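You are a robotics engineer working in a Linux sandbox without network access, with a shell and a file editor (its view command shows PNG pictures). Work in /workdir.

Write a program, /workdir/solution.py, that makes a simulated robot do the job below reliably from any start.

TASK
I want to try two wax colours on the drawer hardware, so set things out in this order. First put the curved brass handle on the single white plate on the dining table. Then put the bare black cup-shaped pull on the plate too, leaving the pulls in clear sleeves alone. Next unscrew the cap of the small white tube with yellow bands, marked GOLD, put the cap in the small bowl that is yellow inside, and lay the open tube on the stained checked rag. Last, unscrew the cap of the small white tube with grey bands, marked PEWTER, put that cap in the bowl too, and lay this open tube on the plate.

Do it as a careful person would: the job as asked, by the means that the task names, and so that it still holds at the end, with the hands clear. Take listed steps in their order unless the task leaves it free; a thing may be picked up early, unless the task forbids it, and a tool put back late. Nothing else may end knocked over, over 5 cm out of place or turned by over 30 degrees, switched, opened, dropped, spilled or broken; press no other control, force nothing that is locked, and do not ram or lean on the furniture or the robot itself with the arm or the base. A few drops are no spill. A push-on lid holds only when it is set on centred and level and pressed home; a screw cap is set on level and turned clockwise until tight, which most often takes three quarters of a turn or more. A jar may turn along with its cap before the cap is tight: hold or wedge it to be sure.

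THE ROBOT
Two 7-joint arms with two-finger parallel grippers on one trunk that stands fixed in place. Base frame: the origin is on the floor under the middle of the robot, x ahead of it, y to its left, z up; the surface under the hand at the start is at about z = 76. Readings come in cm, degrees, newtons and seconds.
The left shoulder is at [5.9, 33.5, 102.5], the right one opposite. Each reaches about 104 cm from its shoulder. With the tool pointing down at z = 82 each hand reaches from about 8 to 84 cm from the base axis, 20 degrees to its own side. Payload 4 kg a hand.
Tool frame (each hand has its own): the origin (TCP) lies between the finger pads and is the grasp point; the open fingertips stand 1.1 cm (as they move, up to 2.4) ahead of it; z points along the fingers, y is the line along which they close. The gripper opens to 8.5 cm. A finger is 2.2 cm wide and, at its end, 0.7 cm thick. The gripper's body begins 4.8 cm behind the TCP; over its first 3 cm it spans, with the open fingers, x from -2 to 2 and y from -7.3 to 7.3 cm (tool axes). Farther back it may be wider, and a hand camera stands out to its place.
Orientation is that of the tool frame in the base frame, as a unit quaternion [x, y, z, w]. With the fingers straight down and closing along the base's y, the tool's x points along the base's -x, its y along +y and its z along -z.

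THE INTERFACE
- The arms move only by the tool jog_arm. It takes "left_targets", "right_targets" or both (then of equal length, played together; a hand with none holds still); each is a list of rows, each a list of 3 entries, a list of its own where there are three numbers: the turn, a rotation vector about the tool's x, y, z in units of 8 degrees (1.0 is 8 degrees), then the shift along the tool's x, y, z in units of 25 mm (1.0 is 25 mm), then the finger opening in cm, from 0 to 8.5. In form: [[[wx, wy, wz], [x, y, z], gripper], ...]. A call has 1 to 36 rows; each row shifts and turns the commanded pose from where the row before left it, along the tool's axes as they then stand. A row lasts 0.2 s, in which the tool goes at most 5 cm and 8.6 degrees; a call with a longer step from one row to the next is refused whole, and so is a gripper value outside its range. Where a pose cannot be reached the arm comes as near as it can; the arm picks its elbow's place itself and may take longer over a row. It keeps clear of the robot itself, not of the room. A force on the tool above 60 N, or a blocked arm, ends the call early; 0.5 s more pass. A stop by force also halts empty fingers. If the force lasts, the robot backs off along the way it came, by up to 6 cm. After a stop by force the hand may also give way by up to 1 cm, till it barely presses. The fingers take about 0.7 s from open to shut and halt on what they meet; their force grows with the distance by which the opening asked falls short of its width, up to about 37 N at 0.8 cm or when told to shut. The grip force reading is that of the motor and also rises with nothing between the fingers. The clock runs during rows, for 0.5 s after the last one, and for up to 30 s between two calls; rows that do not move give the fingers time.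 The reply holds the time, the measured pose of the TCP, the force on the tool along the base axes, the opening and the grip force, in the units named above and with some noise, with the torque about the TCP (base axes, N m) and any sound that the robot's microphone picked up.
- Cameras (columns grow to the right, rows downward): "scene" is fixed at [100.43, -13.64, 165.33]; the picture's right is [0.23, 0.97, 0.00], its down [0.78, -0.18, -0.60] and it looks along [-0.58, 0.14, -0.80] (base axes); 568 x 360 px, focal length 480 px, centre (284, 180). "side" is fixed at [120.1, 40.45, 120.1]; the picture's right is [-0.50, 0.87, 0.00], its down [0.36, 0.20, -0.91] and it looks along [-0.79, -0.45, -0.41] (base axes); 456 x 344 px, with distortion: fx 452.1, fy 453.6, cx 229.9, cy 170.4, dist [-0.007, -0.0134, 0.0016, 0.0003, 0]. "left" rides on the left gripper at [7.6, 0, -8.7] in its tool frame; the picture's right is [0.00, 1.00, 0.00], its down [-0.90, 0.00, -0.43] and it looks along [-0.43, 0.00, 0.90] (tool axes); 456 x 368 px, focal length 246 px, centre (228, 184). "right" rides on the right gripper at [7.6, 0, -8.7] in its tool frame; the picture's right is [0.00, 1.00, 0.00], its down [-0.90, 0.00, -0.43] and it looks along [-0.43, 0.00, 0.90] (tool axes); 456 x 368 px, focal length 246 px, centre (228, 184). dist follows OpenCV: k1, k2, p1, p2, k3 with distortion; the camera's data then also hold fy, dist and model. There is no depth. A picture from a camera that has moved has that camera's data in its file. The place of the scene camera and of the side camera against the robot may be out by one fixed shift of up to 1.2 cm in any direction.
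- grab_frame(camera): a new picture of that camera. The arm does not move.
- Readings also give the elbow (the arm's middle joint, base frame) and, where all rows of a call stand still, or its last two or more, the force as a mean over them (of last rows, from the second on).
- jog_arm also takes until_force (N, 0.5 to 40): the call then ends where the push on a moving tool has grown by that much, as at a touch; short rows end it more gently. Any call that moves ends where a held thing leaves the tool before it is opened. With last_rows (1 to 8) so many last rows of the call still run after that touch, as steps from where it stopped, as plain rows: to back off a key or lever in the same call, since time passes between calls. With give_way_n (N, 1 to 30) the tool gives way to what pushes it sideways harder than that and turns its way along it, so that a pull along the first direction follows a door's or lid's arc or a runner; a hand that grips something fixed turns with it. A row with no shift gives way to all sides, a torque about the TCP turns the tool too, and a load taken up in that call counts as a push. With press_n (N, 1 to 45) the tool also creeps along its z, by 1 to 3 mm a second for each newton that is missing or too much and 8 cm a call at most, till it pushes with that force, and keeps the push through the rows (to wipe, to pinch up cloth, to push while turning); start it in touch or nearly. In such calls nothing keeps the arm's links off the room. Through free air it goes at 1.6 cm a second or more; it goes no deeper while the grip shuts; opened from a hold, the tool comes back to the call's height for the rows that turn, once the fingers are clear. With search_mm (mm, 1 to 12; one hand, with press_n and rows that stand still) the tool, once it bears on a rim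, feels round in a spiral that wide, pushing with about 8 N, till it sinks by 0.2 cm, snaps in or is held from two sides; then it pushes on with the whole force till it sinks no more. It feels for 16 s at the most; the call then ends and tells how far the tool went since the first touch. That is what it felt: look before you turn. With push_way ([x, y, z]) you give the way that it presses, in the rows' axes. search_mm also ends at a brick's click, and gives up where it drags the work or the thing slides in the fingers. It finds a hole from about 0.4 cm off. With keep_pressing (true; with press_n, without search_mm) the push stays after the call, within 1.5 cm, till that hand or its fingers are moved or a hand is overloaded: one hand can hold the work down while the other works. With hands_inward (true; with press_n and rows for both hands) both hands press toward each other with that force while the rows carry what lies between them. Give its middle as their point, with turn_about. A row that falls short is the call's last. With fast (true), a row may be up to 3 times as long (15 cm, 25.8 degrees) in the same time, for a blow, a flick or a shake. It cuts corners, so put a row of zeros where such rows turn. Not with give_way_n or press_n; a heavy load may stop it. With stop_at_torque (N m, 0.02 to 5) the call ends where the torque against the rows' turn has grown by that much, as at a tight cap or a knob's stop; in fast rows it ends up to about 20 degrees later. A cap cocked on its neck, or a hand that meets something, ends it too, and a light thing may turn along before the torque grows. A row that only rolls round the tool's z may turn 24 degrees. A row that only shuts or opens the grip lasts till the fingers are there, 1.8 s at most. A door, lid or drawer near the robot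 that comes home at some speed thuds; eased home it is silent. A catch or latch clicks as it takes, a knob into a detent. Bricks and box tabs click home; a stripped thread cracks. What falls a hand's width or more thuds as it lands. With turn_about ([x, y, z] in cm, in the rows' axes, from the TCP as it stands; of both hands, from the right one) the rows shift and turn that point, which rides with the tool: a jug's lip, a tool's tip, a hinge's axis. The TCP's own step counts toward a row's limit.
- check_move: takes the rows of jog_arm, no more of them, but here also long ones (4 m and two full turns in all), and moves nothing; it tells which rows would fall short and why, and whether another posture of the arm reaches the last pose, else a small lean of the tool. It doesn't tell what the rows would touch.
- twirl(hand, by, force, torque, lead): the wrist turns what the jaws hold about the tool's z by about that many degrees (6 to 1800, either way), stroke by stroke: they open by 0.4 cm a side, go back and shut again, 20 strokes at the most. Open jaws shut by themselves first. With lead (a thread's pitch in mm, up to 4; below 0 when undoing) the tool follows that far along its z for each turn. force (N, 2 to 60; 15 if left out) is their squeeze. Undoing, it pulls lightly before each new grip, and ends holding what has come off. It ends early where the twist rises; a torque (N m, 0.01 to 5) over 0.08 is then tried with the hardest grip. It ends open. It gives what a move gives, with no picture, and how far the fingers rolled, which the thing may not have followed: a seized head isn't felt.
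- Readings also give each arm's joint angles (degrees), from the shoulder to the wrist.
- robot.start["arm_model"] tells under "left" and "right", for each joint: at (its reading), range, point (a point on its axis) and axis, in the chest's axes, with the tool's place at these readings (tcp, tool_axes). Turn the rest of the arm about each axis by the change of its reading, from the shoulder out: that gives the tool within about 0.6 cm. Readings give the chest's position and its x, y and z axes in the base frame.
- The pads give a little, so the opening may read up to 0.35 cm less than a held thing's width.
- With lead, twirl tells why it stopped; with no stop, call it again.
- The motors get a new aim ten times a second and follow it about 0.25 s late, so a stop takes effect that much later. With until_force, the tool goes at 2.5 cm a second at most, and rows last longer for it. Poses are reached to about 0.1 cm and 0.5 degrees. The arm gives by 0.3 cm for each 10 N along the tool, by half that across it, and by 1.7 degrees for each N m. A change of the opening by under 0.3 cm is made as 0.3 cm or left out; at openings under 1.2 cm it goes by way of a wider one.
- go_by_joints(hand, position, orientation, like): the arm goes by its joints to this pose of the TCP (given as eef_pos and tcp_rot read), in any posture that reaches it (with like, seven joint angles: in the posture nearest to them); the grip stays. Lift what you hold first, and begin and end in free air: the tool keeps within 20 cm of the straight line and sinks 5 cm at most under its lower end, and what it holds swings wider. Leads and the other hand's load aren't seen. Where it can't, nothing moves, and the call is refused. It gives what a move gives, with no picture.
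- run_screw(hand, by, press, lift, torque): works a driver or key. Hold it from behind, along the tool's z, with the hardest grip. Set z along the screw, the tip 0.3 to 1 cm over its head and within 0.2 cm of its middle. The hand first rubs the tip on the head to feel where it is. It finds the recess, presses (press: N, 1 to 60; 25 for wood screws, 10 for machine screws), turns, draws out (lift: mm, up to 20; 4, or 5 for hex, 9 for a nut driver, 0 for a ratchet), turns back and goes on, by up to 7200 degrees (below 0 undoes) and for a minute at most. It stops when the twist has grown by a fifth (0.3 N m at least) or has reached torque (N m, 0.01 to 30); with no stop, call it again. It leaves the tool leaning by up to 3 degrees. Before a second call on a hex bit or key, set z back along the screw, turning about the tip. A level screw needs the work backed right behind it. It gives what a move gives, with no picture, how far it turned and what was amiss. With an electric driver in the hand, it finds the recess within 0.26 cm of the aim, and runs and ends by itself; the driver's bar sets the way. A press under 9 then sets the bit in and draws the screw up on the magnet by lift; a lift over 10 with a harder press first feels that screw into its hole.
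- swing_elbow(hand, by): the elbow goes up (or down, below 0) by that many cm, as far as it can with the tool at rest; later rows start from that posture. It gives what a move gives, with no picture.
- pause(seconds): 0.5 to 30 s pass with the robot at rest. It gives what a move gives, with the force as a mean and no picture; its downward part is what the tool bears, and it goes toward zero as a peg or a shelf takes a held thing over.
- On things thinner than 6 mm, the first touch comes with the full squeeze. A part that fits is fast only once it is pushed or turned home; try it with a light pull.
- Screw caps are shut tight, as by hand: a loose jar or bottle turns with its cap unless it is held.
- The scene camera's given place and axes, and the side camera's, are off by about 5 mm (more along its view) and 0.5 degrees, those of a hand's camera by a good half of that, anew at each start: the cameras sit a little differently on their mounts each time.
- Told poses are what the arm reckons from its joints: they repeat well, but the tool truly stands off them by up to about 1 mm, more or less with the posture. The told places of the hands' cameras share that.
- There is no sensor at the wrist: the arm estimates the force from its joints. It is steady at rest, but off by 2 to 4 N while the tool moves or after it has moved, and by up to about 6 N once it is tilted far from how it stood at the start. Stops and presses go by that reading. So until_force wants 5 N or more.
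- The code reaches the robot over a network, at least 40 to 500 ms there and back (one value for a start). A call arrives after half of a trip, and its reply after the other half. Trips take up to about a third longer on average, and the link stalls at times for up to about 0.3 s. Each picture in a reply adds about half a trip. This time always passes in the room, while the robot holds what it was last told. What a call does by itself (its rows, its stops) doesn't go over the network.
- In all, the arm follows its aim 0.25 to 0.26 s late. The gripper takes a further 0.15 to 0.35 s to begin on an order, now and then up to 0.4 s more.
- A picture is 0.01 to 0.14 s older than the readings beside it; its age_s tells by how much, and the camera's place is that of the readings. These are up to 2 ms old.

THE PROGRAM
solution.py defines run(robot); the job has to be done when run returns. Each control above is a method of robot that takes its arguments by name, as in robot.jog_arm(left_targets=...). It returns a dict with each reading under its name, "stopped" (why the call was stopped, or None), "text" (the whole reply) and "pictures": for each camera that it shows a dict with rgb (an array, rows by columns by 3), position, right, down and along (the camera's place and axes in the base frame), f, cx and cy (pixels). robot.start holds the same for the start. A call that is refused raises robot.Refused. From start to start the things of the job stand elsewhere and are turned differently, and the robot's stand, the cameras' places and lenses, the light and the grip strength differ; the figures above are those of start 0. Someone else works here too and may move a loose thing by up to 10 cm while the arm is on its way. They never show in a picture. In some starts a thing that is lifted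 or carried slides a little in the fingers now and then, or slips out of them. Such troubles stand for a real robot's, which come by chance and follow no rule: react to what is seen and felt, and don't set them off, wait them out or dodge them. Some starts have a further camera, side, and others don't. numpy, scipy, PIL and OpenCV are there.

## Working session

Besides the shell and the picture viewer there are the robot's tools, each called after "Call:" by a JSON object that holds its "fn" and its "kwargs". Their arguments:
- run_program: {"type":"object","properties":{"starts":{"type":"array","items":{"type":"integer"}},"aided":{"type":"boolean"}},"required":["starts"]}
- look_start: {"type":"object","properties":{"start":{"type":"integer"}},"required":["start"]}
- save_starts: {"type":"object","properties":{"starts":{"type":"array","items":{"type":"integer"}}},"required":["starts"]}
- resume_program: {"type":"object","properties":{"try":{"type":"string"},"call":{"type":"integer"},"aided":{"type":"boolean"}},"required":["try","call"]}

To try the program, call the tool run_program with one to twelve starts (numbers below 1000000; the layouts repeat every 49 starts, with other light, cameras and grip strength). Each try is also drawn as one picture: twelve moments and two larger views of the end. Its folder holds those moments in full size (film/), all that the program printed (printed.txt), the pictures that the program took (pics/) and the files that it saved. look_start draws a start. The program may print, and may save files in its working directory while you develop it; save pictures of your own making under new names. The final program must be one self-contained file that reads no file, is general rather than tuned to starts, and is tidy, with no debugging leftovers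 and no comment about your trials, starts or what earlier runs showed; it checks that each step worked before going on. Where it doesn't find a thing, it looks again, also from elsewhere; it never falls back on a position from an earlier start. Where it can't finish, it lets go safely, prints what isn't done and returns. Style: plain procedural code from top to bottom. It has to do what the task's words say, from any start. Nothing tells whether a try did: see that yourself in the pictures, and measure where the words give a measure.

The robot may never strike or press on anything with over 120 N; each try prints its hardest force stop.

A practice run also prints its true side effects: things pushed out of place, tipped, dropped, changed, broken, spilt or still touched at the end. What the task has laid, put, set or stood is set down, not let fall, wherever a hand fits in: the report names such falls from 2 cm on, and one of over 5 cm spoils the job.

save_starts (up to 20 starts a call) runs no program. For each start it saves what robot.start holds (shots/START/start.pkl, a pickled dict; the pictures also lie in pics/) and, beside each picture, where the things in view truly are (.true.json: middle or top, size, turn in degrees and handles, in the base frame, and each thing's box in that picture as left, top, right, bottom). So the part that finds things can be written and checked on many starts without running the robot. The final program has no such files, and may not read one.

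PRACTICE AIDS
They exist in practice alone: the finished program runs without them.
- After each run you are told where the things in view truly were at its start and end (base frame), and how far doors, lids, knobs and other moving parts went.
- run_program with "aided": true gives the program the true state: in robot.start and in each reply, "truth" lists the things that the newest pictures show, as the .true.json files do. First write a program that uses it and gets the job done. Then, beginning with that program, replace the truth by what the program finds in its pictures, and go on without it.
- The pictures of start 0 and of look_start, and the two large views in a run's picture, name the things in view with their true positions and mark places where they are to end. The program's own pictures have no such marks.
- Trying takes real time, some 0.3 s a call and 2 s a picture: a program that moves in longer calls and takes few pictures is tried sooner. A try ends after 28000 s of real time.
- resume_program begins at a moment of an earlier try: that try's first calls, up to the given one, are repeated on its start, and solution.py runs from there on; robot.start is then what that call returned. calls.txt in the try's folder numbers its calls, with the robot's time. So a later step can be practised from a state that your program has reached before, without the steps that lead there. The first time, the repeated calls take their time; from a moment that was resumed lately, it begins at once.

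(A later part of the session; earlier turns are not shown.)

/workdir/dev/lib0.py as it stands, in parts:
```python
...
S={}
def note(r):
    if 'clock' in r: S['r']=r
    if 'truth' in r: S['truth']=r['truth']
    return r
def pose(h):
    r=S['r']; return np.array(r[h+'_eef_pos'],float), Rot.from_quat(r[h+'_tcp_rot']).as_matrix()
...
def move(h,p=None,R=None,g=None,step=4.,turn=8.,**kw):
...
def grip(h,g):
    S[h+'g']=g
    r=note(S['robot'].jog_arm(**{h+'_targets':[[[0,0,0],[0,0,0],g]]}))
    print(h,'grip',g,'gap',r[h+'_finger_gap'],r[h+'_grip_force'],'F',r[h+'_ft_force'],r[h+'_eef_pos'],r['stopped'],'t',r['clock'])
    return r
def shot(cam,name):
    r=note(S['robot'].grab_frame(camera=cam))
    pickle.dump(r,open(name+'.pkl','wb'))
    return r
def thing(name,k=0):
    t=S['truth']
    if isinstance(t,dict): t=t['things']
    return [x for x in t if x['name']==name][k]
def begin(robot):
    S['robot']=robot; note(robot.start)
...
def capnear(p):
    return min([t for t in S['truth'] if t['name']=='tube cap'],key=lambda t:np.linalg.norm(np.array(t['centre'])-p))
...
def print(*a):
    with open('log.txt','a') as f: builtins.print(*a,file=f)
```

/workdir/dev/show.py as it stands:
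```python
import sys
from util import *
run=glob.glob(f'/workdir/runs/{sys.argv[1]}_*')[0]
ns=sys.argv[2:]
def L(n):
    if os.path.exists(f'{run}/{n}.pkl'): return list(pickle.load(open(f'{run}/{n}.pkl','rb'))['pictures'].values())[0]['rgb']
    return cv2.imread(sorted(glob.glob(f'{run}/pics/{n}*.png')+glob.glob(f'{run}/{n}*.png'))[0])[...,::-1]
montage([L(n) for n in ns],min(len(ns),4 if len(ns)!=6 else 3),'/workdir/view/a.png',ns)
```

```bash
cd /workdir; cat runs/010*/log.txt | sed "s/{'foot.*//; s/F \[[^]]*\]//"; cd dev; python3 show.py 010 l1 r1 m0 m1 m2 m3 m4 m5
```

```text
left grip 2.05 gap 2.36 6.0  [47.47, -8.3, 78.57] None t 70.5
left move [47.35 -8.33 84.  ] err [ 0.   -0.03  0.07] 0.0 stop   gap 2.36 5.5
left move [48. -6. 84.] err [-0.05  0.03  0.05] 0.38 stop   gap 2.36 5.6
left move [48. -6. 84.] err [ 0.   -0.04 -0.1 ] 0.4 stop   gap 2.36 5.6
cap in hand [ 2.82307708 -0.23545792  1.46300902]
   T gold wax tube [48.1, -6.3, 81.8] -13.0 50 
right move [ 46. -24.  95.] err [ 0.11 -0.07  0.  ] 0.26 stop   gap 3.53 0.0
right move [ 46.94 -13.75  88.04] err [-0.17  0.1   0.08] 0.31 stop   gap 3.53 0.1
right move [ 47.44 -10.75  85.51] err [ 0.12 -0.02 -0.04] 0.43 stop   gap 3.53 0.0
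twirl {'by': -900, 'force': 20, 'lead': -1.5, 'torque': 1} 151.8 ['fingers rolled: -568.0', 'strokes: 6', 'stopped: the grip shut on nothing'] the grip shut on nothing 0.0 2.05 0.1 [47.28, -10.9, 85.34] [-41.6, 61.2, -62.0, 120.4, 2.7, 10.3, 67.6]
   T gold wax tube [44.5, -7.2, 76.7] -27.0 83 
   T tube cap [48.5, -17.1, 77.2] 120.0 83 
   T tube cap [55.3, -8.1, 76.7] 157.0 0 
right move [ 46.77 -13.93  87.9 ] err [0.09 0.09 0.09] 0.0 stop   gap 3.01 0.1
   T gold wax tube [44.5, -7.2, 76.7] -27.0 83 
   T tube cap [55.3, -8.1, 76.7] 157.0 0 
   T tube cap [48.5, -17.1, 77.2] 120.0 83 
left grip 2.05 gap 2.05 0.0  [47.96, -6.26, 84.06] None t 176.1
left grip 1.92 gap 1.95 0.0  [47.96, -6.26, 84.06] None t 184.4
left grip 1.8 gap 1.95 0.0  [47.96, -6.26, 84.06] None t 191.0
left grip 2.05 gap 1.95 0.0  [47.96, -6.26, 84.06] None t 197.7
left grip 1.6 gap 1.64 0.0  [47.96, -6.26, 84.06] None t 204.9
left grip 2.05 gap 2.05 0.0  [47.96, -6.26, 84.06] None t 211.9
```

View /workdir/view/a.png

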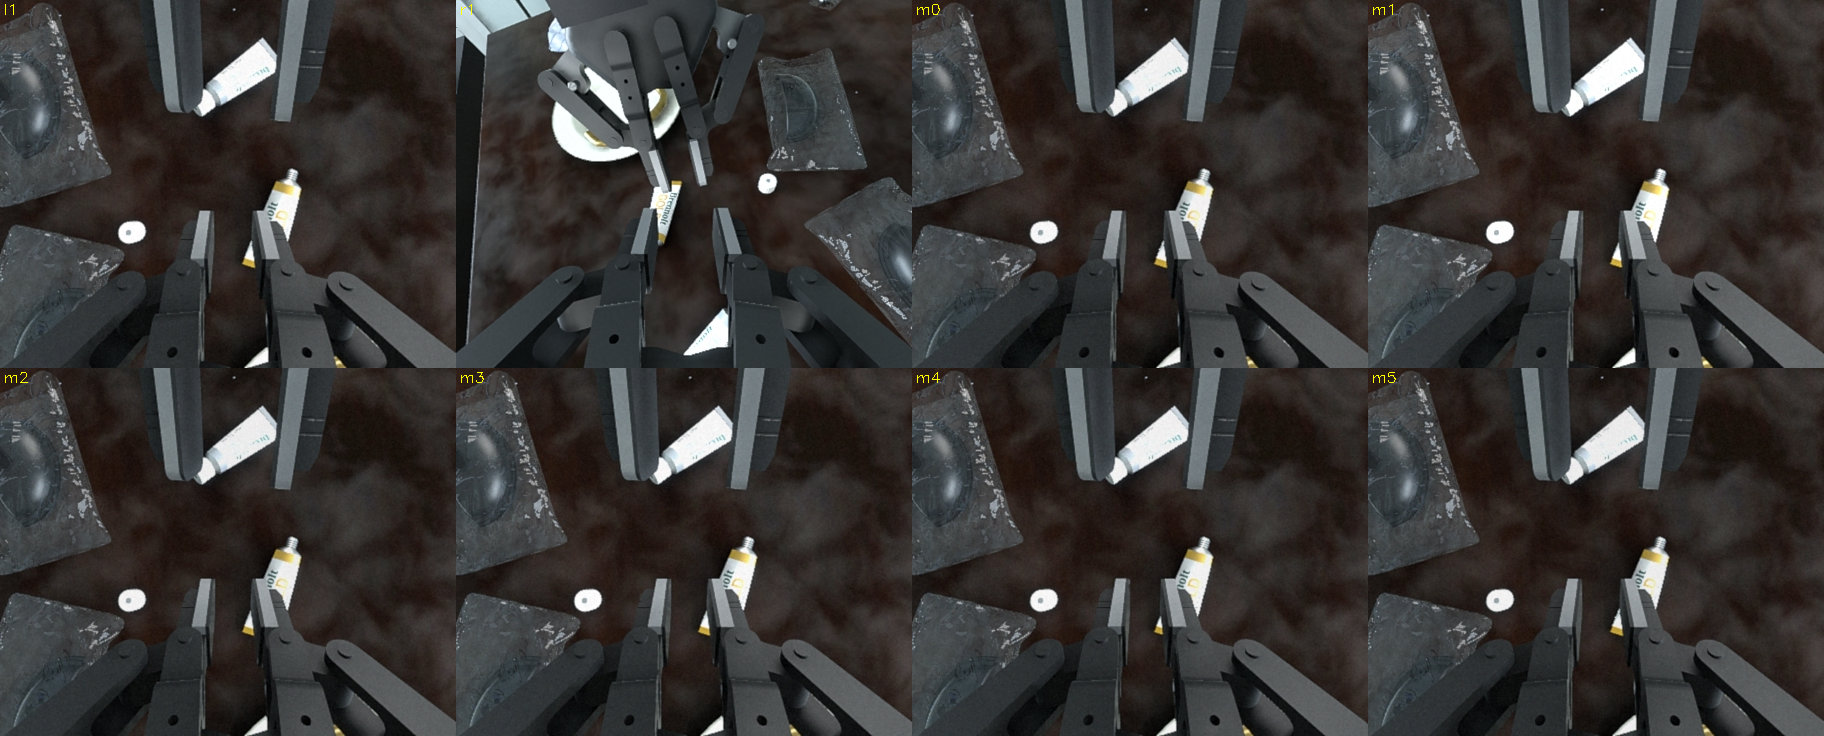

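```bash
cd /workdir; cat runs/010*/calls.txt | sed -n '38,50p'; cat dev/lib0.py > solution.py; cat >> solution.py <<'E'
def state(tag):
    pl,Rl=pose('left'); r=S['r']
    c=capnear(pl); t=thing('gold wax tube'); pr,Rr=pose('right')
    print(tag,'d',round(np.linalg.norm(np.array(c['centre'])-t['centre']),2),'tubeL',np.round(Rl.T@(t['centre']-pl),2),t['yaw'],t['tilt'],'capR',np.round(Rr.T@(c['centre']-pr),2),c['tilt'],'FL',r['left_ft_force'],'FR',np.round(Rr.T@r['right_ft_force'],1),'Mz',round(Rr[:,2]@r['right_moment'],3),round(Rr[:,2]@r['left_moment'],3),'gaps',r['left_finger_gap'],r['left_grip_force'],r['right_finger_gap'],r['right_grip_force'],r['stopped'],r['clock'],[l for l in r['text'].split('\n') if 'sound' in l or 'hear' in l])
def run(robot):
    begin(robot); h='right'
    grip('left',1.5); state('start')
    def roll(deg,g,dz=0):
        n=int(np.ceil(abs(deg)/(8.5 if dz else 20)))
        note(robot.jog_arm(right_targets=[[[0,0,deg/n/8],[0,0,dz/n/2.5],g]]*n))
    tot=0
    for k in range(4):
        if k==2: grip('left',2.03)
        note(robot.jog_arm(right_targets=[[[0,0,0],[0,0,0],0]])); state('shut')
        for d in ([10,10,20,50,90] if k==0 else [90,90] if k<2 else [45]*4):
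            roll(-d,0,-0.15*d/360); tot+=d; state(tot)
        shot('left',f's{k}')
        if k==3: break
        note(robot.jog_arm(right_targets=[[[0,0,0],[0,0,0],2.6]])); state('open')
        roll(180,2.6); state('back'); shot('left',f'b{k}')
    pr,Rr=pose('right')
    move('right',pr-Rr[:,2]*4,g=0,step=.2,until_force=5); state('off')
    note(robot.pause(seconds=20))
    shot('left','l1');shot('right','r1')
    for k,g in enumerate([1.7,2.05,1.4,2.05]):
        grip('left',g); note(robot.pause(seconds=5)); shot('left',f'm{k}')
E
```

```text
38 69.1 s jog_arm
39 70.5 s jog_arm
40 72.3 s jog_arm
41 74.7 s jog_arm
42 77.1 s jog_arm
43 77.2 s grab_frame
44 80.4 s jog_arm
45 81.8 s jog_arm
46 84.0 s jog_arm
47 151.8 s twirl
48 154.2 s jog_arm
49 174.8 s pause
50 175.0 s grab_frame
```

Call:
{"fn": "resume_program", "kwargs": {"try": "010_start0", "call": 46, "aided": true}}

```text
start 0: the program ran to its end; ended at 194 s after 50 calls; force stops 0; side effects: gold tube was dropped, not set down; picture: runs/011_start0/film.png
truly, at the start (base frame, cm): curved brass handle middle [64.0, 10.8, 76.5], turned -166.0 degrees; tea plate middle [43.5, 8.6, 77.0], turned 6.0 degrees; cup pull middle [66.3, 30.0, 77.1], turned 103.0 degrees; gold wax tube middle [46.6, -8.6, 76.7], turned 110.0 degrees; small bowl middle [40.1, -39.2, 78.3], turned -133.0 degrees; checked rag middle [42.9, 28.0, 76.3], its own corners [[37.8, 36.7, 76.8], [35.5, 26.0, 76.3], [52.8, 20.3, 76.1], [53.7, 24.9, 76.6]], 100% lying open; pewter wax tube middle [45.3, -19.0, 76.7], turned 120.0 degrees; tube cap middle [48.5, -17.1, 77.2], turned 120.0 degrees; tube cap middle [50.1, -7.3, 77.2], turned 110.0 degrees; pull sleeve middle [61.9, -19.3, 77.0], its own corners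 [[65.4, -11.6, 76.8], [56.2, -12.8, 76.4], [59.2, -27.1, 77.0], [67.3, -25.7, 77.0]], 92% lying open; wrapped cup pull middle [62.2, -20.4, 77.2], turned 100.0 degrees; pull sleeve middle [62.7, -1.8, 77.0], its own corners [[55.8, -6.7, 76.9], [64.4, -10.3, 76.4], [69.0, 3.6, 77.0], [61.2, 6.4, 77.0]], 93% lying open; wrapped cup pull middle [63.0, -0.7, 77.2], turned -110.0 degrees; empty sleeve middle [56.0, -37.8, 76.1], its own corners [[52.7, -46.2, 76.2], [61.9, -44.5, 76.3], [59.2, -29.8, 76.1], [50.2, -31.4, 76.3]], 100% lying open; machine screw middle [75.2, 14.5, 76.4], turned 37.0 degrees; machine screw middle [75.8, 14.2, 76.4], turned -142.0 degrees
truly, at the end (base frame, cm): curved brass handle middle [44.8, 4.6, 78.0], turned -160.0 degrees; tea plate middle [43.5, 8.7, 77.0], turned 6.0 degrees; cup pull middle [65.9, 29.9, 77.1], turned 103.0 degrees; gold wax tube middle [48.0, -8.0, 76.7], turned 127.0 degrees; small bowl middle [40.1, -39.2, 78.3], turned -133.0 degrees; checked rag middle [42.9, 28.0, 76.3], its own corners [[37.8, 36.7, 76.8], [35.5, 26.0, 76.3], [52.8, 20.3, 76.1], [53.7, 24.9, 76.6]], 100% lying open; pewter wax tube middle [45.3, -19.0, 76.7], turned 120.0 degrees; tube cap middle [44.8, -10.3, 77.1], turned 127.0 degrees; tube cap middle [48.5, -17.1, 77.2], turned 120.0 degrees; pull sleeve middle [62.6, -1.8, 76.9], its own corners [[55.8, -6.7, 76.7], [64.4, -10.3, 76.4], [69.0, 3.6, 77.0], [61.3, 6.4, 77.1]], 93% lying open; wrapped cup pull middle [63.0, -0.7, 77.2], turned -110.0 degrees; pull sleeve middle [61.9, -19.3, 77.0], its own corners [[65.4, -11.6, 76.8], [56.2, -12.8, 76.4], [59.2, -27.1, 77.0], [67.3, -25.7, 77.0]], 92% lying open; wrapped cup pull middle [62.2, -20.4, 77.2], turned 100.0 degrees; empty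 sleeve middle [56.0, -37.8, 76.1], its own corners [[52.7, -46.2, 76.2], [61.9, -44.5, 76.3], [59.2, -29.8, 76.1], [50.2, -31.4, 76.3]], 100% lying open; machine screw middle [75.8, 14.2, 76.4], turned -142.0 degrees; pull sleeve middle [73.2, -35.0, 77.0], its own corners [[65.3, -32.2, 76.8], [67.3, -41.4, 76.4], [81.3, -37.1, 77.0], [79.2, -29.2, 77.1]], 92% lying open
```

```bash
cd /workdir; cat runs/011*/log.txt | sed "s/{'foot.*//; s/ F \[[^]]*\]//"; cd dev; python3 show.py 011 b0 b1 b2 l1 r1 m0 m1 m3
```

```text
left grip 1.5 gap 2.2 22.7 [48.0, -6.05, 83.85] None t 85.8
start d 3.85 tubeL [-1.01 -0.06  2.02] -19.0 51 capR [-0.18 -0.06  2.09] 51 FL [-2.2, -2.5, -0.5] FR [ 1.8 -0.4 -1.2] Mz -0.079 -0.126 gaps 2.2 22.7 3.56 0.0 None 85.8 []
shut d 3.86 tubeL [-1.01 -0.12  2.02] -19.0 51 capR [-0.18 -0.03  2.09] 51 FL [-1.5, -2.4, -0.6] FR [ 2.2 -1.4 -1.5] Mz -0.07 -0.177 gaps 2.2 21.4 1.52 36.2 None 87.0 []
10 d 3.78 tubeL [-0.97 -0.1   2.04] -19.0 51 capR [-0.16  0.02  2.14] 51 FL [0.0, -1.8, -1.5] FR [ 3.2 -1.8 -0.7] Mz 0.036 -0.462 gaps 2.2 21.7 1.52 37.2 None 88.0 []
20 d 3.85 tubeL [-1.01 -0.08  2.  ] -19.0 51 capR [-0.2   0.02  2.11] 51 FL [0.4, -0.5, -1.3] FR [ 3.4 -3.  -0.9] Mz 0.03 -0.436 gaps 2.2 22.1 1.52 37.2 None 89.3 []
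40 d 3.92 tubeL [-1.01 -0.07  2.01] -19.0 50 capR [-0.18  0.01  2.06] 50 FL [1.4, -0.7, -1.3] FR [ 4.6 -1.6 -1.4] Mz -0.031 -0.263 gaps 2.2 21.8 1.52 36.9 None 90.6 []
90 d 3.91 tubeL [-1.01 -0.1   2.06] -20.0 49 capR [-0.21  0.04  2.09] 48 FL [1.6, -0.5, -1.0] FR [ 3.9  2.4 -2.8] Mz 0.093 -0.269 gaps 2.2 22.3 1.49 36.8 None 92.5 []
180 d 3.84 tubeL [-1.01 -0.13  2.03] -25.0 46 capR [-0.24 -0.03  2.13] 45 FL [2.8, -1.4, 0.5] FR [-1.9  4.5 -0.8] Mz 0.044 -0.066 gaps 2.11 20.1 1.49 36.5 None 96.1 []
open d 3.84 tubeL [-1.04 -0.07  2.06] -25.0 45 capR [-0.18  0.16  2.11] 46 FL [-0.4, -0.9, 0.6] FR [-2.5  0.8 -0.2] Mz 0.114 -0.176 gaps 2.11 20.3 2.6 0.0 None 97.6 []
back d 3.91 tubeL [-1.05 -0.15  2.06] -25.0 45 capR [ 0.21 -0.16  2.04] 46 FL [-0.9, -0.5, 0.1] FR [ 2.1 -1.5 -1.7] Mz 0.195 0.006 gaps 2.11 20.0 2.6 0.0 None 100.7 []
shut d 3.91 tubeL [-1.02 -0.08  2.07] -25.0 45 capR [ 0.23 -0.07  2.04] 46 FL [1.0, -1.3, 0.0] FR [ 2.  -3.9 -1.8] Mz 0.132 -0.143 gaps 2.11 19.6 1.49 36.7 None 102.3 []
270 d 3.87 tubeL [-1.01 -0.11  2.06] -27.0 48 capR [0.21 0.05 2.1 ] 49 FL [1.0, 1.2, -0.3] FR [ 3.4  3.1 -1.4] Mz 0.101 -0.123 gaps 2.11 19.5 1.49 36.7 None 105.2 []
360 d 3.95 tubeL [-1.07 -0.12  1.97] -28.0 50 capR [0.08 0.03 2.08] 50 FL [2.1, -1.2, -0.7] FR [-2.8  4.2 -2.1] Mz 0.248 -0.235 gaps 2.08 20.9 1.49 37.1 None 109.5 []
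open d 3.94 tubeL [-1.03 -0.08  2.1 ] -28.0 50 capR [0.09 0.33 1.99] 50 FL [-1.1, -0.8, 0.1] FR [-2.4  1.1 -1.2] Mz 0.219 -0.075 gaps 2.08 21.0 2.6 0.0 None 110.9 []
back d 3.93 tubeL [-1.04 -0.06  2.1 ] -28.0 50 capR [-0.05 -0.24  2.04] 50 FL [-0.8, -1.0, 0.0] FR [ 2.6 -1.1 -0.1] Mz 0.217 -0.063 gaps 2.08 21.0 2.6 0.0 None 113.9 []
left grip 2.03 gap 2.01 0.1 [47.99, -6.03, 83.92] None t 115.7
shut d 3.96 tubeL [-2.3  -0.37  7.11] 127.0 85 capR [-6.87 -1.52  5.39] 85 FL [-0.7, -0.6, 0.3] FR [ 3.1 -0.5 -0.1] Mz 0.246 -0.062 gaps 2.01 0.1 0.0 29.9 None 117.0 []
405 d 3.96 tubeL [-2.29 -0.37  7.12] 127.0 85 capR [-3.72 -5.94  5.42] 85 FL [-0.6, -0.1, 0.6] FR [ 1.9  0.6 -1.1] Mz 0.048 -0.09 gaps 2.01 0.2 0.0 30.0 None 118.8 []
450 d 3.96 tubeL [-2.3  -0.37  7.12] 127.0 85 capR [ 1.48 -6.89  5.39] 85 FL [-0.6, 0.3, 0.8] FR [ 2.7  1.6 -1.6] Mz 0.122 -0.102 gaps 2.01 0.0 0.0 29.8 None 120.6 []
495 d 3.96 tubeL [-2.29 -0.36  7.11] 127.0 85 capR [ 5.91 -3.73  5.4 ] 85 FL [-0.5, 0.4, 0.7] FR [-1.1  2.8 -1.5] Mz 0.161 -0.048 gaps 2.01 0.0 0.0 29.9 None 122.7 []
540 d 3.96 tubeL [-2.29 -0.38  7.12] 127.0 85 capR [6.84 1.54 5.4 ] 85 FL [-0.9, -0.3, 0.8] FR [-2.7  1.2  0.5] Mz 0.007 0.061 gaps 2.01 0.1 0.0 29.8 None 125.2 []
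open d 3.96 tubeL [-2.3  -0.37  7.11] 127.0 85 capR [6.84 1.52 5.43] 85 FL [-0.9, -0.3, 1.0] FR [-2.8  0.9  0.5] Mz 0.002 0.054 gaps 2.01 0.1 2.6 0.0 None 126.7 []
back d 3.96 tubeL [-2.29 -0.38  7.13] 127.0 85 capR [-6.88 -1.55  5.39] 85 FL [-1.0, -0.1, 1.0] FR [ 1.9 -2.1 -1. ] Mz 0.006 0.019 gaps 2.01 0.1 2.6 0.1 None 129.8 []
shut d 3.96 tubeL [-2.3  -0.37  7.11] 127.0 85 capR [-6.85 -1.54  5.39] 85 FL [-0.9, 0.0, 0.8] FR [ 1.6 -1.7 -1.2] Mz 0.027 0.031 gaps 2.01 0.0 0.0 29.5 None 131.2 []
585 d 3.96 tubeL [-2.3  -0.37  7.11] 127.0 85 capR [-3.77 -5.92  5.37] 85 FL [-0.7, -0.2, 0.9] FR [ 2.1  1.4 -1.6] Mz 0.16 0.056 gaps 2.01 0.1 0.0 29.2 None 133.1 []
630 d 3.96 tubeL [-2.3  -0.37  7.11] 127.0 85 capR [ 1.57 -6.87  5.41] 85 FL [-0.9, 0.1, 1.2] FR [ 1.3  1.4 -0.9] Mz 0.118 -0.168 gaps 2.01 0.1 0.0 30.0 None 134.9 []
675 d 3.96 tubeL [-2.3  -0.37  7.11] 127.0 85 capR [ 5.92 -3.73  5.41] 85 FL [-1.4, 0.5, 1.4] FR [-1.4  1.8 -0.4] Mz 0.17 -0.166 gaps 2.01 0.0 0.0 29.5 None 136.7 []
720 d 3.96 tubeL [-2.29 -0.36  7.13] 127.0 85 capR [6.84 1.57 5.37] 85 FL [-1.3, 0.3, 1.2] FR [-2.3  0.7 -1.5] Mz 0.016 -0.148 gaps 2.01 0.1 0.0 30.0 None 139.3 []
right move [ 46.93 -13.75  88.08] err [ 0.4  -0.45  0.44] 1.45 stop d): the arm was blocked (upper a gap 0.0 29.8
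off d 3.96 tubeL [-2.28 -0.37  7.14] 127.0 85 capR [6.96 2.31 9.91] 85 FL [-0.7, 0.1, 1.6] FR [-2.8  0.9 -0.8] Mz -0.087 -0.107 gaps 2.01 0.1 0.0 29.8 stopped in row 20 (right hand): the arm was blocked (upper arm on something outside); the commanded pose is now the measured one 144.2 []
left grip 1.7 gap 1.67 0.1 [47.99, -6.0, 83.93] None t 166.6
left grip 2.05 gap 2.08 0.0 [47.99, -5.98, 83.93] None t 173.8
left grip 1.4 gap 1.4 0.0 [47.97, -5.96, 83.94] None t 180.6
left grip 2.05 gap 2.08 0.1 [47.94, -6.06, 83.93] None t 187.7
```

View /workdir/view/a.png

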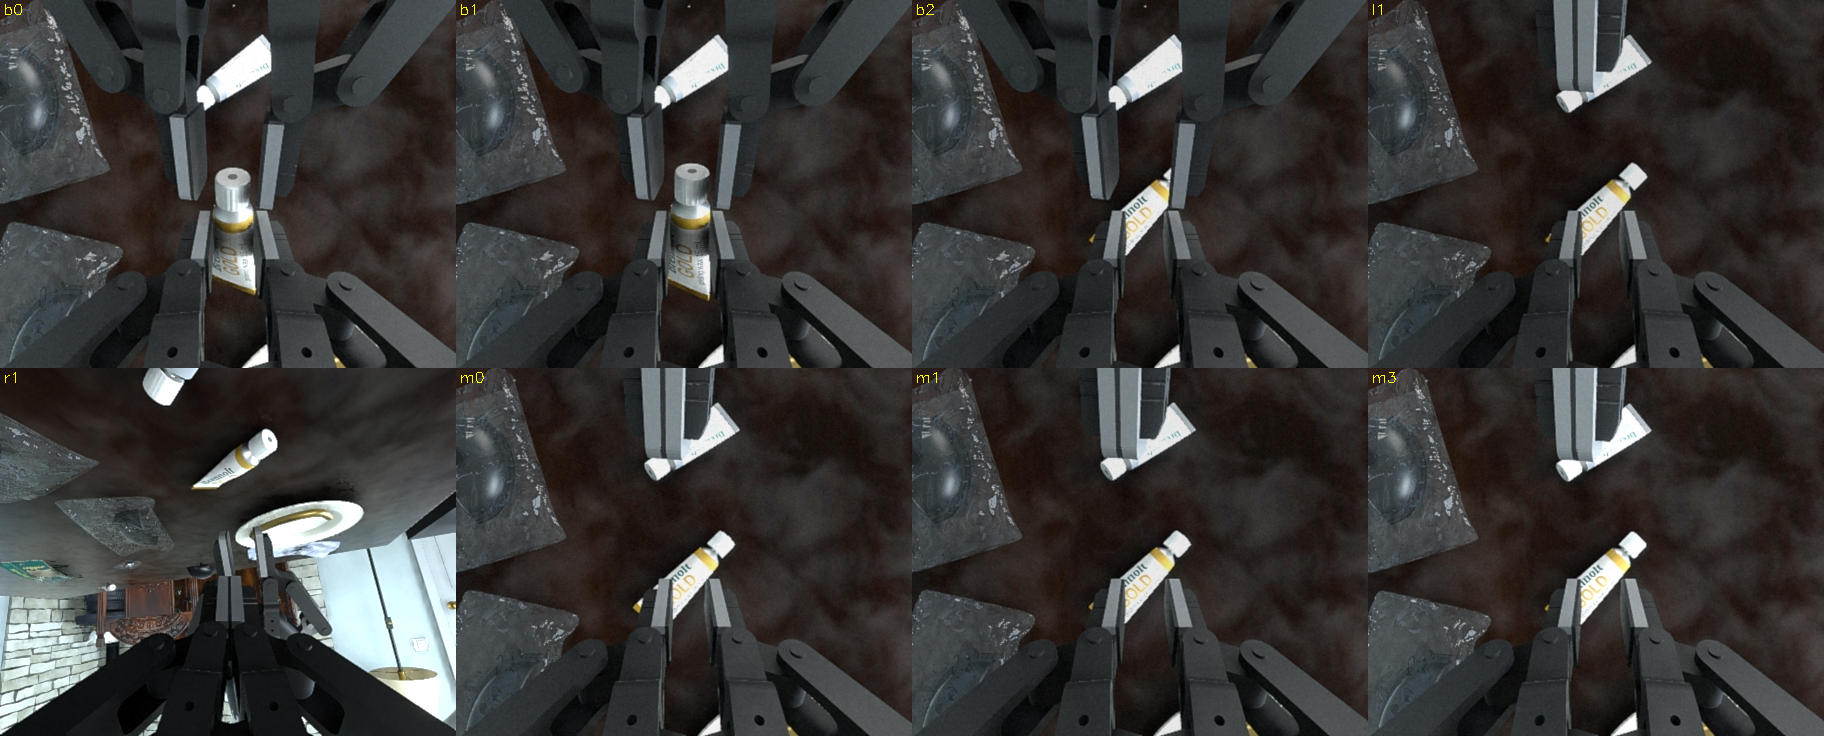

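```bash
cd /workdir; cat >> dev/lib0.py <<'E'
def state(tag,name='gold wax tube'):
    pl,Rl=pose('left'); r=S['r']
    pr,Rr=pose('right'); c=capnear(pr); t=thing(name)
    print(tag,'d',round(np.linalg.norm(np.array(c['centre'])-t['centre']),2),'tubeL',np.round(Rl.T@(t['centre']-pl),1),t['yaw'],t['tilt'],'capR',np.round(Rr.T@(c['centre']-pr),1),'FL',np.round(Rl.T@r['left_ft_force'],1),'FRz',np.round(Rr[:,2]@r['right_ft_force'],1),'gaps',r['left_finger_gap'],r['left_grip_force'],r['right_finger_gap'],r['stopped'] or '','elb',round(r['right_elbow'][2]),np.round(r['right_joint angles'][4:]))
def roll(deg,g,dz=0):
    n=max(1,int(np.ceil(abs(deg)/(8.5 if dz else 20))))
    note(S['robot'].jog_arm(right_targets=[[[0,0,deg/n/8],[0,0,dz/n/2.5],g]]*n))
E
cat dev/lib0.py > solution.py; cat >> solution.py <<'E'
def run(robot):
    begin(robot); h='right'
    roll(90,3); state('pre'); roll(0,0); state('shut')
    grip('left',4); state('free'); roll(90,0); state('turned')
    pl,Rl=pose('left')
    move('left',pl+Rl@[0,0,0.9]); grip('left',0); state('face'); shot('left','f'); shot('right','fr')
    tot=0
    for k in range(5):
        if k==1: grip('left',S['r']['left_finger_gap']-0.32); state('light')
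        roll(0,0)
        for d in ([180] if k<2 else [60]*3):
            roll(-d,0,-0.15*d/360); tot+=d; state(tot)
            roll(0,0,-0.25); state('pull'); roll(0,0,0.25)
        shot('left',f's{k}')
        if k==3: break
        roll(0,2.6); roll(180,2.6); state('back'); shot('left',f'b{k}')
    pr,Rr=pose('right')
    move('right',pr-Rr[:,2]*4,g=0,step=.2,until_force=5); state('off')
    note(robot.pause(seconds=20))
    shot('left','l1');shot('right','r1')
    w=S['r']['left_finger_gap']
    for k,g in enumerate([.64,.3,.9,.3]):
        grip('left',w-g); note(robot.pause(seconds=5)); shot('left',f'm{k}')
E
```

```text
(no output)
```

Call:
{"fn": "resume_program", "kwargs": {"try": "010_start0", "call": 46, "aided": true}}

```text
start 0: the program ran to its end; ended at 208 s after 66 calls; force stops 0; side effects: gold tube is still touched; gold tube/cap is still touched; picture: runs/012_start0/film.png
truly, at the start (base frame, cm): curved brass handle middle [64.0, 10.8, 76.5], turned -166.0 degrees; tea plate middle [43.5, 8.6, 77.0], turned 6.0 degrees; cup pull middle [66.3, 30.0, 77.1], turned 103.0 degrees; gold wax tube middle [46.6, -8.6, 76.7], turned 110.0 degrees; small bowl middle [40.1, -39.2, 78.3], turned -133.0 degrees; checked rag middle [42.9, 28.0, 76.3], its own corners [[37.8, 36.7, 76.8], [35.5, 26.0, 76.3], [52.8, 20.3, 76.1], [53.7, 24.9, 76.6]], 100% lying open; pewter wax tube middle [45.3, -19.0, 76.7], turned 120.0 degrees; tube cap middle [48.5, -17.1, 77.2], turned 120.0 degrees; tube cap middle [50.1, -7.3, 77.2], turned 110.0 degrees; pull sleeve middle [61.9, -19.3, 77.0], its own corners [[65.4, -11.6, 76.8], [56.2, -12.8, 76.4], [59.2, -27.1, 77.0], [67.3, -25.7, 77.0]], 92% lying open; wrapped cup pull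 middle [62.2, -20.4, 77.2], turned 100.0 degrees; pull sleeve middle [62.7, -1.8, 77.0], its own corners [[55.8, -6.7, 76.9], [64.4, -10.3, 76.4], [69.0, 3.6, 77.0], [61.2, 6.4, 77.0]], 93% lying open; wrapped cup pull middle [63.0, -0.7, 77.2], turned -110.0 degrees; empty sleeve middle [56.0, -37.8, 76.1], its own corners [[52.7, -46.2, 76.2], [61.9, -44.5, 76.3], [59.2, -29.8, 76.1], [50.2, -31.4, 76.3]], 100% lying open; machine screw middle [75.2, 14.5, 76.4], turned 37.0 degrees; machine screw middle [75.8, 14.2, 76.4], turned -142.0 degrees
truly, at the end (base frame, cm): curved brass handle middle [44.8, 4.6, 78.0], turned -160.0 degrees; tea plate middle [43.5, 8.7, 77.0], turned 6.0 degrees; cup pull middle [65.9, 29.9, 77.1], turned 103.0 degrees; gold wax tube middle [48.0, -6.2, 81.8], turned -129.0 degrees; small bowl middle [40.1, -39.2, 78.3], turned -133.0 degrees; checked rag middle [42.9, 28.0, 76.3], its own corners [[37.8, 36.7, 76.8], [35.5, 26.0, 76.3], [52.8, 20.3, 76.1], [53.7, 24.9, 76.6]], 100% lying open; pewter wax tube middle [45.3, -19.0, 76.7], turned 120.0 degrees; tube cap middle [47.3, -12.3, 86.9], turned -123.0 degrees; tube cap middle [48.5, -17.1, 77.2], turned 120.0 degrees; pull sleeve middle [62.6, -1.8, 76.9], its own corners [[55.8, -6.7, 76.7], [64.4, -10.3, 76.4], [69.0, 3.6, 77.0], [61.3, 6.4, 77.1]], 93% lying open; wrapped cup pull middle [63.0, -0.7, 77.2], turned -110.0 degrees; pull sleeve middle [61.9, -19.3, 77.0], its own corners [[65.4, -11.6, 76.8], [56.2, -12.8, 76.4], [59.2, -27.1, 77.0], [67.3, -25.7, 77.0]], 92% lying open; wrapped cup pull middle [62.2, -20.4, 77.2], turned 100.0 degrees; empty sleeve middle [56.0, -37.8, 76.1], its own corners [[52.7, -46.2, 76.2], [61.9, -44.5, 76.3], [59.2, -29.8, 76.1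], [50.2, -31.4, 76.3]], 100% lying open; machine screw middle [75.8, 14.2, 76.4], turned -142.0 degrees; machine screw middle [75.2, 14.5, 76.4], turned 37.0 degrees
```

```bash
cd /workdir; cat runs/012*/log.txt | sed "s/{'foot.*//; s/ F \[[^]]*\]//"; cd dev; python3 show.py 012 f fr b2 l1 r1 m0 m1 m3
```

```text
pre d 3.86 tubeL [-1.  -0.2  2. ] -19.0 51 capR [-0.1  0.2  2.2] FL [1.6 1.5 0.8] FRz -1.7 gaps 2.2 5.3 3.04  elb 134 [-77.  41.  62.]
shut d 3.85 tubeL [-1.  -0.2  2. ] -20.0 49 capR [-0.1  0.   2.1] FL [1.4 1.7 0.8] FRz -1.9 gaps 2.2 5.7 1.52  elb 134 [-77.  41.  62.]
left grip 4 gap 4.03 0.0 [48.0, -6.04, 83.86] None t 88.5
free d 3.84 tubeL [-1.  -0.1  2. ] -20.0 48 capR [-0.1  0.   2.1] FL [1.6 1.6 0.6] FRz -1.7 gaps 4.03 0.0 1.52  elb 134 [-77.  40.  62.]
turned d 3.8 tubeL [-1.  -0.2  1.7] -128.0 53 capR [-0.1 -0.   2.2] FL [1.5 1.7 0.4] FRz -1.4 gaps 4.03 0.0 1.52  elb 135 [-80.  49. -27.]
left move [47.91 -6.52 83.1 ] err [0.04 0.03 0.08] 0.09 stop  gap 4.03 0.0
left grip 0 gap 1.67 36.5 [48.01, -6.48, 83.18] None t 93.1
face d 3.8 tubeL [-1.  -0.   0.9] -128.0 53 capR [-0.1  0.   2.2] FL [ 0.6 -0.1 -1.5] FRz -0.9 gaps 1.67 36.5 1.52  elb 135 [-80.  49. -27.]
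180 d 3.86 tubeL [-1.  -0.1  0.8] -128.0 52 capR [-0.   0.   2.1] FL [ 1.  -1.6 -0.6] FRz -3.0 gaps 1.67 36.8 1.49  elb 134 [-76.  40. 151.]
pull d 3.94 tubeL [-1.  -0.   0.8] -128.0 52 capR [-0.1 -0.   2.1] FL [ 1.7 -1.3  0.7] FRz -0.8 gaps 1.67 37.0 1.49  elb 134 [-76.  40. 151.]
back d 3.94 tubeL [-1.  -0.   0.8] -128.0 52 capR [-0.1  0.2  2.1] FL [1.  1.6 0.4] FRz -1.0 gaps 1.67 37.0 2.6  elb 135 [-82.  51. -26.]
left grip 1.3499999999999999 gap 1.67 9.1 [47.88, -6.49, 83.12] None t 108.0
light d 4.0 tubeL [-1.1 -0.1  0.9] -128.0 52 capR [-0.1  0.2  2. ] FL [0.9 1.8 0.3] FRz -0.7 gaps 1.67 9.1 2.6  elb 135 [-82.  51. -26.]
360 d 3.98 tubeL [-1.  -0.1  1. ] -128.0 49 capR [-0.   0.   2.1] FL [ 0.8 -2.5  0.9] FRz -2.5 gaps 1.67 9.1 1.49  elb 135 [-77.  43. 152.]
pull d 3.99 tubeL [-1.  -0.1  1. ] -128.0 49 capR [ 0.  -0.   2.1] FL [ 1.7 -1.9  2.3] FRz -0.4 gaps 1.67 9.5 1.49  elb 135 [-77.  43. 152.]
back d 3.99 tubeL [-1.  -0.1  0.9] -128.0 49 capR [-0.2  0.2  1.9] FL [0.3 1.6 0.2] FRz -0.9 gaps 1.67 9.3 2.6  elb 135 [-82.  51. -26.]
420 d 4.0 tubeL [-1.  -0.1  0.9] -128.0 49 capR [-0.2 -0.   2. ] FL [ 0.5 -0.1 -0.2] FRz -0.5 gaps 1.67 9.0 1.49  elb 135 [-81.  49.  34.]
pull d 4.0 tubeL [-1.  -0.1  1. ] -128.0 49 capR [-0.2  0.   2. ] FL [ 1.5 -0.1  1.2] FRz 1.3 gaps 1.67 9.7 1.49  elb 135 [-80.  49.  34.]
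480 d 4.08 tubeL [-1.1 -0.1  0.9] -129.0 50 capR [-0.1 -0.   1.9] FL [ 1.9 -2.3 -0.1] FRz -1.4 gaps 1.67 9.0 1.49  elb 135 [-79.  47.  93.]
pull d 4.09 tubeL [-1.1 -0.1  0.9] -129.0 50 capR [-0.2 -0.   1.9] FL [ 2.1 -1.8  0.4] FRz 0.6 gaps 1.67 8.5 1.49  elb 135 [-79.  47.  93.]
540 d 4.11 tubeL [-1.1 -0.1  0.8] -131.0 54 capR [-0.2 -0.   1.9] FL [ 0.  -2.4  0.1] FRz -1.3 gaps 1.67 8.8 1.49  elb 135 [-78.  43. 152.]
pull d 4.11 tubeL [-1.  -0.1  0.8] -131.0 54 capR [-0.2 -0.   2. ] FL [ 0.6 -1.9  0.4] FRz 0.0 gaps 1.67 9.9 1.49  elb 135 [-78.  44. 152.]
back d 4.05 tubeL [-1.  -0.1  0.8] -131.0 55 capR [0.1 0.3 1.9] FL [-0.2  1.   0.4] FRz -1.5 gaps 1.67 8.8 2.6  elb 135 [-82.  52. -26.]
600 d 4.1 tubeL [-1.  -0.1  0.8] -130.0 54 capR [ 0.1 -0.   1.9] FL [-0.2 -1.6 -0.2] FRz 0.1 gaps 1.67 9.2 1.52  elb 135 [-81.  49.  34.]
pull d 4.24 tubeL [-1.1 -0.   0.8] -131.0 54 capR [ 0.  -0.   1.9] FL [ 0.5 -1.6 -0.3] FRz 0.7 gaps 1.67 9.4 1.52  elb 135 [-81.  49.  34.]
660 d 4.08 tubeL [-1.  -0.   0.8] -130.0 53 capR [ 0.1 -0.1  1.9] FL [-0.1 -1.7 -0.4] FRz -1.0 gaps 1.67 9.0 1.52  elb 135 [-80.  48.  93.]
pull d 4.02 tubeL [-1.  -0.   0.8] -130.0 53 capR [0.1 0.  2. ] FL [ 1.7 -1.2  0.2] FRz -0.4 gaps 1.67 9.3 1.52  elb 135 [-80.  48.  93.]
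720 d 4.14 tubeL [-1.1  0.   0.9] -129.0 51 capR [ 0.1 -0.   1.9] FL [ 0.6 -2.3 -0.5] FRz -3.1 gaps 1.67 9.7 1.52  elb 135 [-79.  44. 153.]
pull d 4.07 tubeL [-1.  -0.1  0.9] -129.0 51 capR [0.1 0.  1.9] FL [ 2.1 -2.2 -0.2] FRz -0.9 gaps 1.67 9.9 1.52  elb 135 [-79.  44. 153.]
right move [ 46.9  -13.82  88.11] err [ 0.1  -0.03 -0.04] 0.22 stop  gap 1.49 36.2
off d 8.06 tubeL [-1.  -0.1  0.9] -129.0 51 capR [0.1 0.  1.9] FL [ 1.4  1.5 -1.3] FRz -2.1 gaps 1.67 9.4 1.49  elb 137 [-72.  48. 148.]
left grip 1.0299999999999998 gap 1.67 21.2 [47.9, -6.51, 83.13] None t 181.1
left grip 1.3699999999999999 gap 1.67 8.9 [47.9, -6.51, 83.12] None t 188.2
left grip 0.7699999999999999 gap 1.67 37.4 [47.9, -6.51, 83.12] None t 195.3
left grip 1.3699999999999999 gap 1.67 9.5 [47.9, -6.52, 83.11] None t 202.5
```

View /workdir/view/a.png

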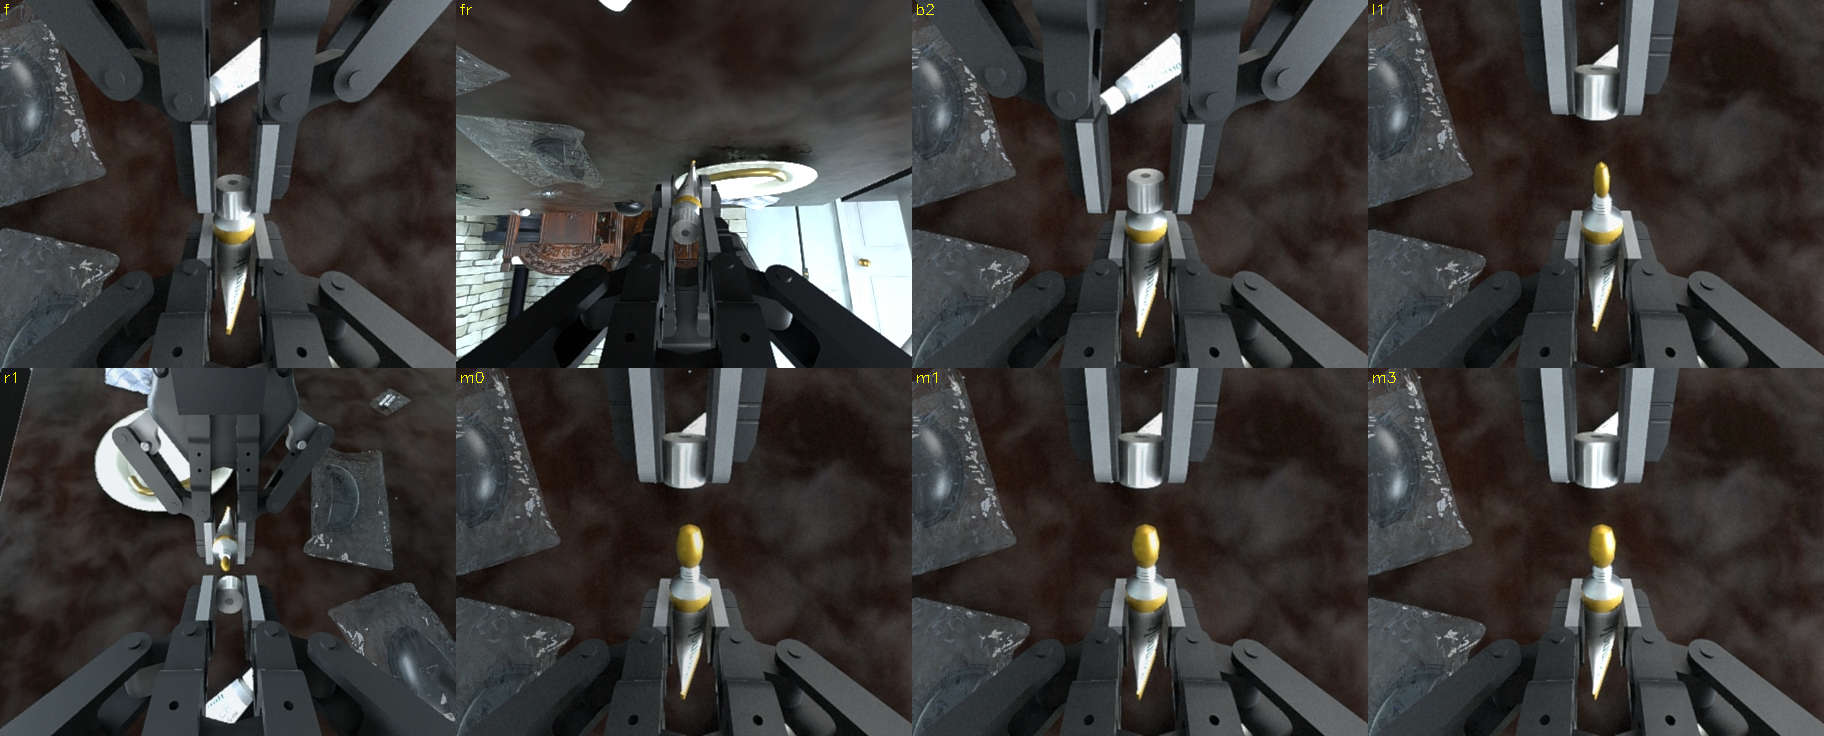

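```bash
cd /workdir; cat dev/lib0.py > solution.py; cat >> solution.py <<'E'
def run(robot):
    begin(robot); h='right'; S['leftg']=4
    pl,Rl=pose('left'); pr,Rr=pose('right'); a=-Rr[:,2]
    move('left',pl+Rl@[0,0,0.9]-a*4.9); grip('left',0); state('crimp'); shot('left','f'); shot('right','fr')
    tot=0
    for k in range(4):
        roll(0,0)
        roll(-180,0,-0.1); tot+=180; state(tot)
        if k==3: break
        roll(0,2.8); roll(180,2.8); state('back'); shot('left',f'b{k}')
    pr,Rr=pose('right')
    move('right',pr-Rr[:,2]*3,g=0,step=.2,until_force=5); state('off')
    shot('left','l0')
    note(robot.pause(seconds=20))
    shot('left','l1');shot('right','r1');shot('side','s1')
E
```

```text
(no output)
```

Call:
{"fn": "resume_program", "kwargs": {"try": "012_start0", "call": 50, "aided": true}}

```text
start 0: the program ran to its end; ended at 160 s after 27 calls; force stops 0; side effects: gold tube is still touched; gold tube/cap is still touched; picture: runs/013_start0/film.png
truly, at the start (base frame, cm): curved brass handle middle [64.0, 10.8, 76.5], turned -166.0 degrees; tea plate middle [43.5, 8.6, 77.0], turned 6.0 degrees; cup pull middle [66.3, 30.0, 77.1], turned 103.0 degrees; gold wax tube middle [46.6, -8.6, 76.7], turned 110.0 degrees; small bowl middle [40.1, -39.2, 78.3], turned -133.0 degrees; checked rag middle [42.9, 28.0, 76.3], its own corners [[37.8, 36.7, 76.8], [35.5, 26.0, 76.3], [52.8, 20.3, 76.1], [53.7, 24.9, 76.6]], 100% lying open; pewter wax tube middle [45.3, -19.0, 76.7], turned 120.0 degrees; tube cap middle [48.5, -17.1, 77.2], turned 120.0 degrees; tube cap middle [50.1, -7.3, 77.2], turned 110.0 degrees; pull sleeve middle [61.9, -19.3, 77.0], its own corners [[65.4, -11.6, 76.8], [56.2, -12.8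, 76.4], [59.2, -27.1, 77.0], [67.3, -25.7, 77.0]], 92% lying open; wrapped cup pull middle [62.2, -20.4, 77.2], turned 100.0 degrees; pull sleeve middle [62.7, -1.8, 77.0], its own corners [[55.8, -6.7, 76.9], [64.4, -10.3, 76.4], [69.0, 3.6, 77.0], [61.2, 6.4, 77.0]], 93% lying open; wrapped cup pull middle [63.0, -0.7, 77.2], turned -110.0 degrees; empty sleeve middle [56.0, -37.8, 76.1], its own corners [[52.7, -46.2, 76.2], [61.9, -44.5, 76.3], [59.2, -29.8, 76.1], [50.2, -31.4, 76.3]], 100% lying open; machine screw middle [75.2, 14.5, 76.4], turned 37.0 degrees; machine screw middle [75.8, 14.2, 76.4], turned -142.0 degrees
truly, at the end (base frame, cm): curved brass handle middle [44.8, 4.6, 78.0], turned -160.0 degrees; tea plate middle [43.5, 8.7, 77.0], turned 6.0 degrees; cup pull middle [65.9, 29.9, 77.1], turned 103.0 degrees; gold wax tube middle [48.2, -6.2, 82.0], turned -100.0 degrees; small bowl middle [40.1, -39.2, 78.3], turned -133.0 degrees; checked rag middle [42.9, 28.0, 76.3], its own corners [[37.8, 36.7, 76.8], [35.5, 26.0, 76.3], [52.8, 20.3, 76.1], [53.7, 24.9, 76.6]], 100% lying open; pewter wax tube middle [45.3, -19.0, 76.7], turned 120.0 degrees; tube cap middle [47.4, -11.7, 86.4], turned -98.0 degrees; tube cap middle [48.5, -17.1, 77.2], turned 120.0 degrees; pull sleeve middle [62.6, -1.8, 76.9], its own corners [[55.8, -6.7, 76.7], [64.4, -10.3, 76.4], [69.0, 3.6, 77.0], [61.3, 6.4, 77.1]], 93% lying open; wrapped cup pull middle [63.0, -0.7, 77.2], turned -110.0 degrees; pull sleeve middle [61.9, -19.3, 77.0], its own corners [[65.4, -11.6, 76.8], [56.2, -12.8, 76.4], [59.2, -27.1, 77.0], [67.3, -25.7, 77.0]], 92% lying open; wrapped cup pull middle [62.2, -20.4, 77.2], turned 100.0 degrees; empty sleeve middle [56.0, -37.8, 76.1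], its own corners [[52.7, -46.2, 76.2], [61.9, -44.5, 76.3], [59.2, -29.8, 76.1], [50.2, -31.4, 76.3]], 100% lying open; machine screw middle [75.8, 14.2, 76.4], turned -142.0 degrees; machine screw middle [75.2, 14.5, 76.4], turned 37.0 degrees
```

```bash
cd /workdir; cat runs/013*/log.txt | sed "s/{'foot.*//; s/ F \[[^]]*\]//"; cd dev; python3 show.py 013 f l0 l1 r1
```

```text
left move [48.55 -2.83 79.94] err [0.06 0.01 0.03] 0.0 stop  gap 4.03 0.1
left grip 0 gap 0.47 33.1 [48.6, -2.81, 79.96] None t 93.5
crimp d 3.8 tubeL [ 3.9 -0.2  0.1] -102.0 53 capR [-0.2 -0.   2.1] FL [ 0.3 -0.3 -0.3] FRz -1.0 gaps 0.47 33.1 1.49  elb 135 [-80.  49. -26.]
180 d 3.8 tubeL [ 3.9 -0.2  0.1] -100.0 54 capR [-0.1  0.   2.2] FL [ 0.6  0.7 -0.1] FRz -4.0 gaps 0.47 33.5 1.49  elb 134 [-76.  39. 151.]
back d 3.88 tubeL [ 3.9 -0.1  0.1] -100.0 53 capR [-0.1  0.1  1.9] FL [0.2 0.6 0.2] FRz -1.3 gaps 0.47 32.8 2.79  elb 135 [-82.  50. -26.]
360 d 3.95 tubeL [ 3.9 -0.2  0.1] -100.0 53 capR [-0.  -0.   1.9] FL [1.1 0.8 0.1] FRz -3.0 gaps 0.47 33.6 1.49  elb 135 [-78.  43. 153.]
back d 3.94 tubeL [ 3.9 -0.1  0.1] -100.0 53 capR [-0.1  0.1  1.9] FL [0.9 0.7 0.3] FRz -1.6 gaps 0.43 32.7 2.79  elb 135 [-82.  51. -26.]
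540 d 4.1 tubeL [ 3.9 -0.2  0.2] -100.0 54 capR [-0.   0.   1.8] FL [-0.4  1.3 -1.4] FRz -3.9 gaps 0.43 33.1 1.49  elb 135 [-78.  44. 152.]
back d 4.04 tubeL [ 3.9 -0.2  0.1] -100.0 54 capR [ 0.  -0.1  1.8] FL [ 0.2  1.5 -1. ] FRz -2.0 gaps 0.43 32.9 2.79  elb 135 [-82.  52. -26.]
720 d 4.08 tubeL [ 4.  -0.2  0.1] -100.0 53 capR [0.1 0.  1.7] FL [-0.2  0.4 -1. ] FRz -1.4 gaps 0.43 32.7 1.49  elb 135 [-80.  45. 153.]
right move [ 47.12 -13.05  87.45] err [ 0.06 -0.02  0.  ] 0.42 stop  gap 1.49 36.6
off d 7.09 tubeL [ 3.9 -0.2  0.1] -100.0 53 capR [ 0.1 -0.   1.7] FL [ 1.   0.5 -0.4] FRz -1.0 gaps 0.43 32.9 1.49  elb 136 [-74.  48. 149.]
```

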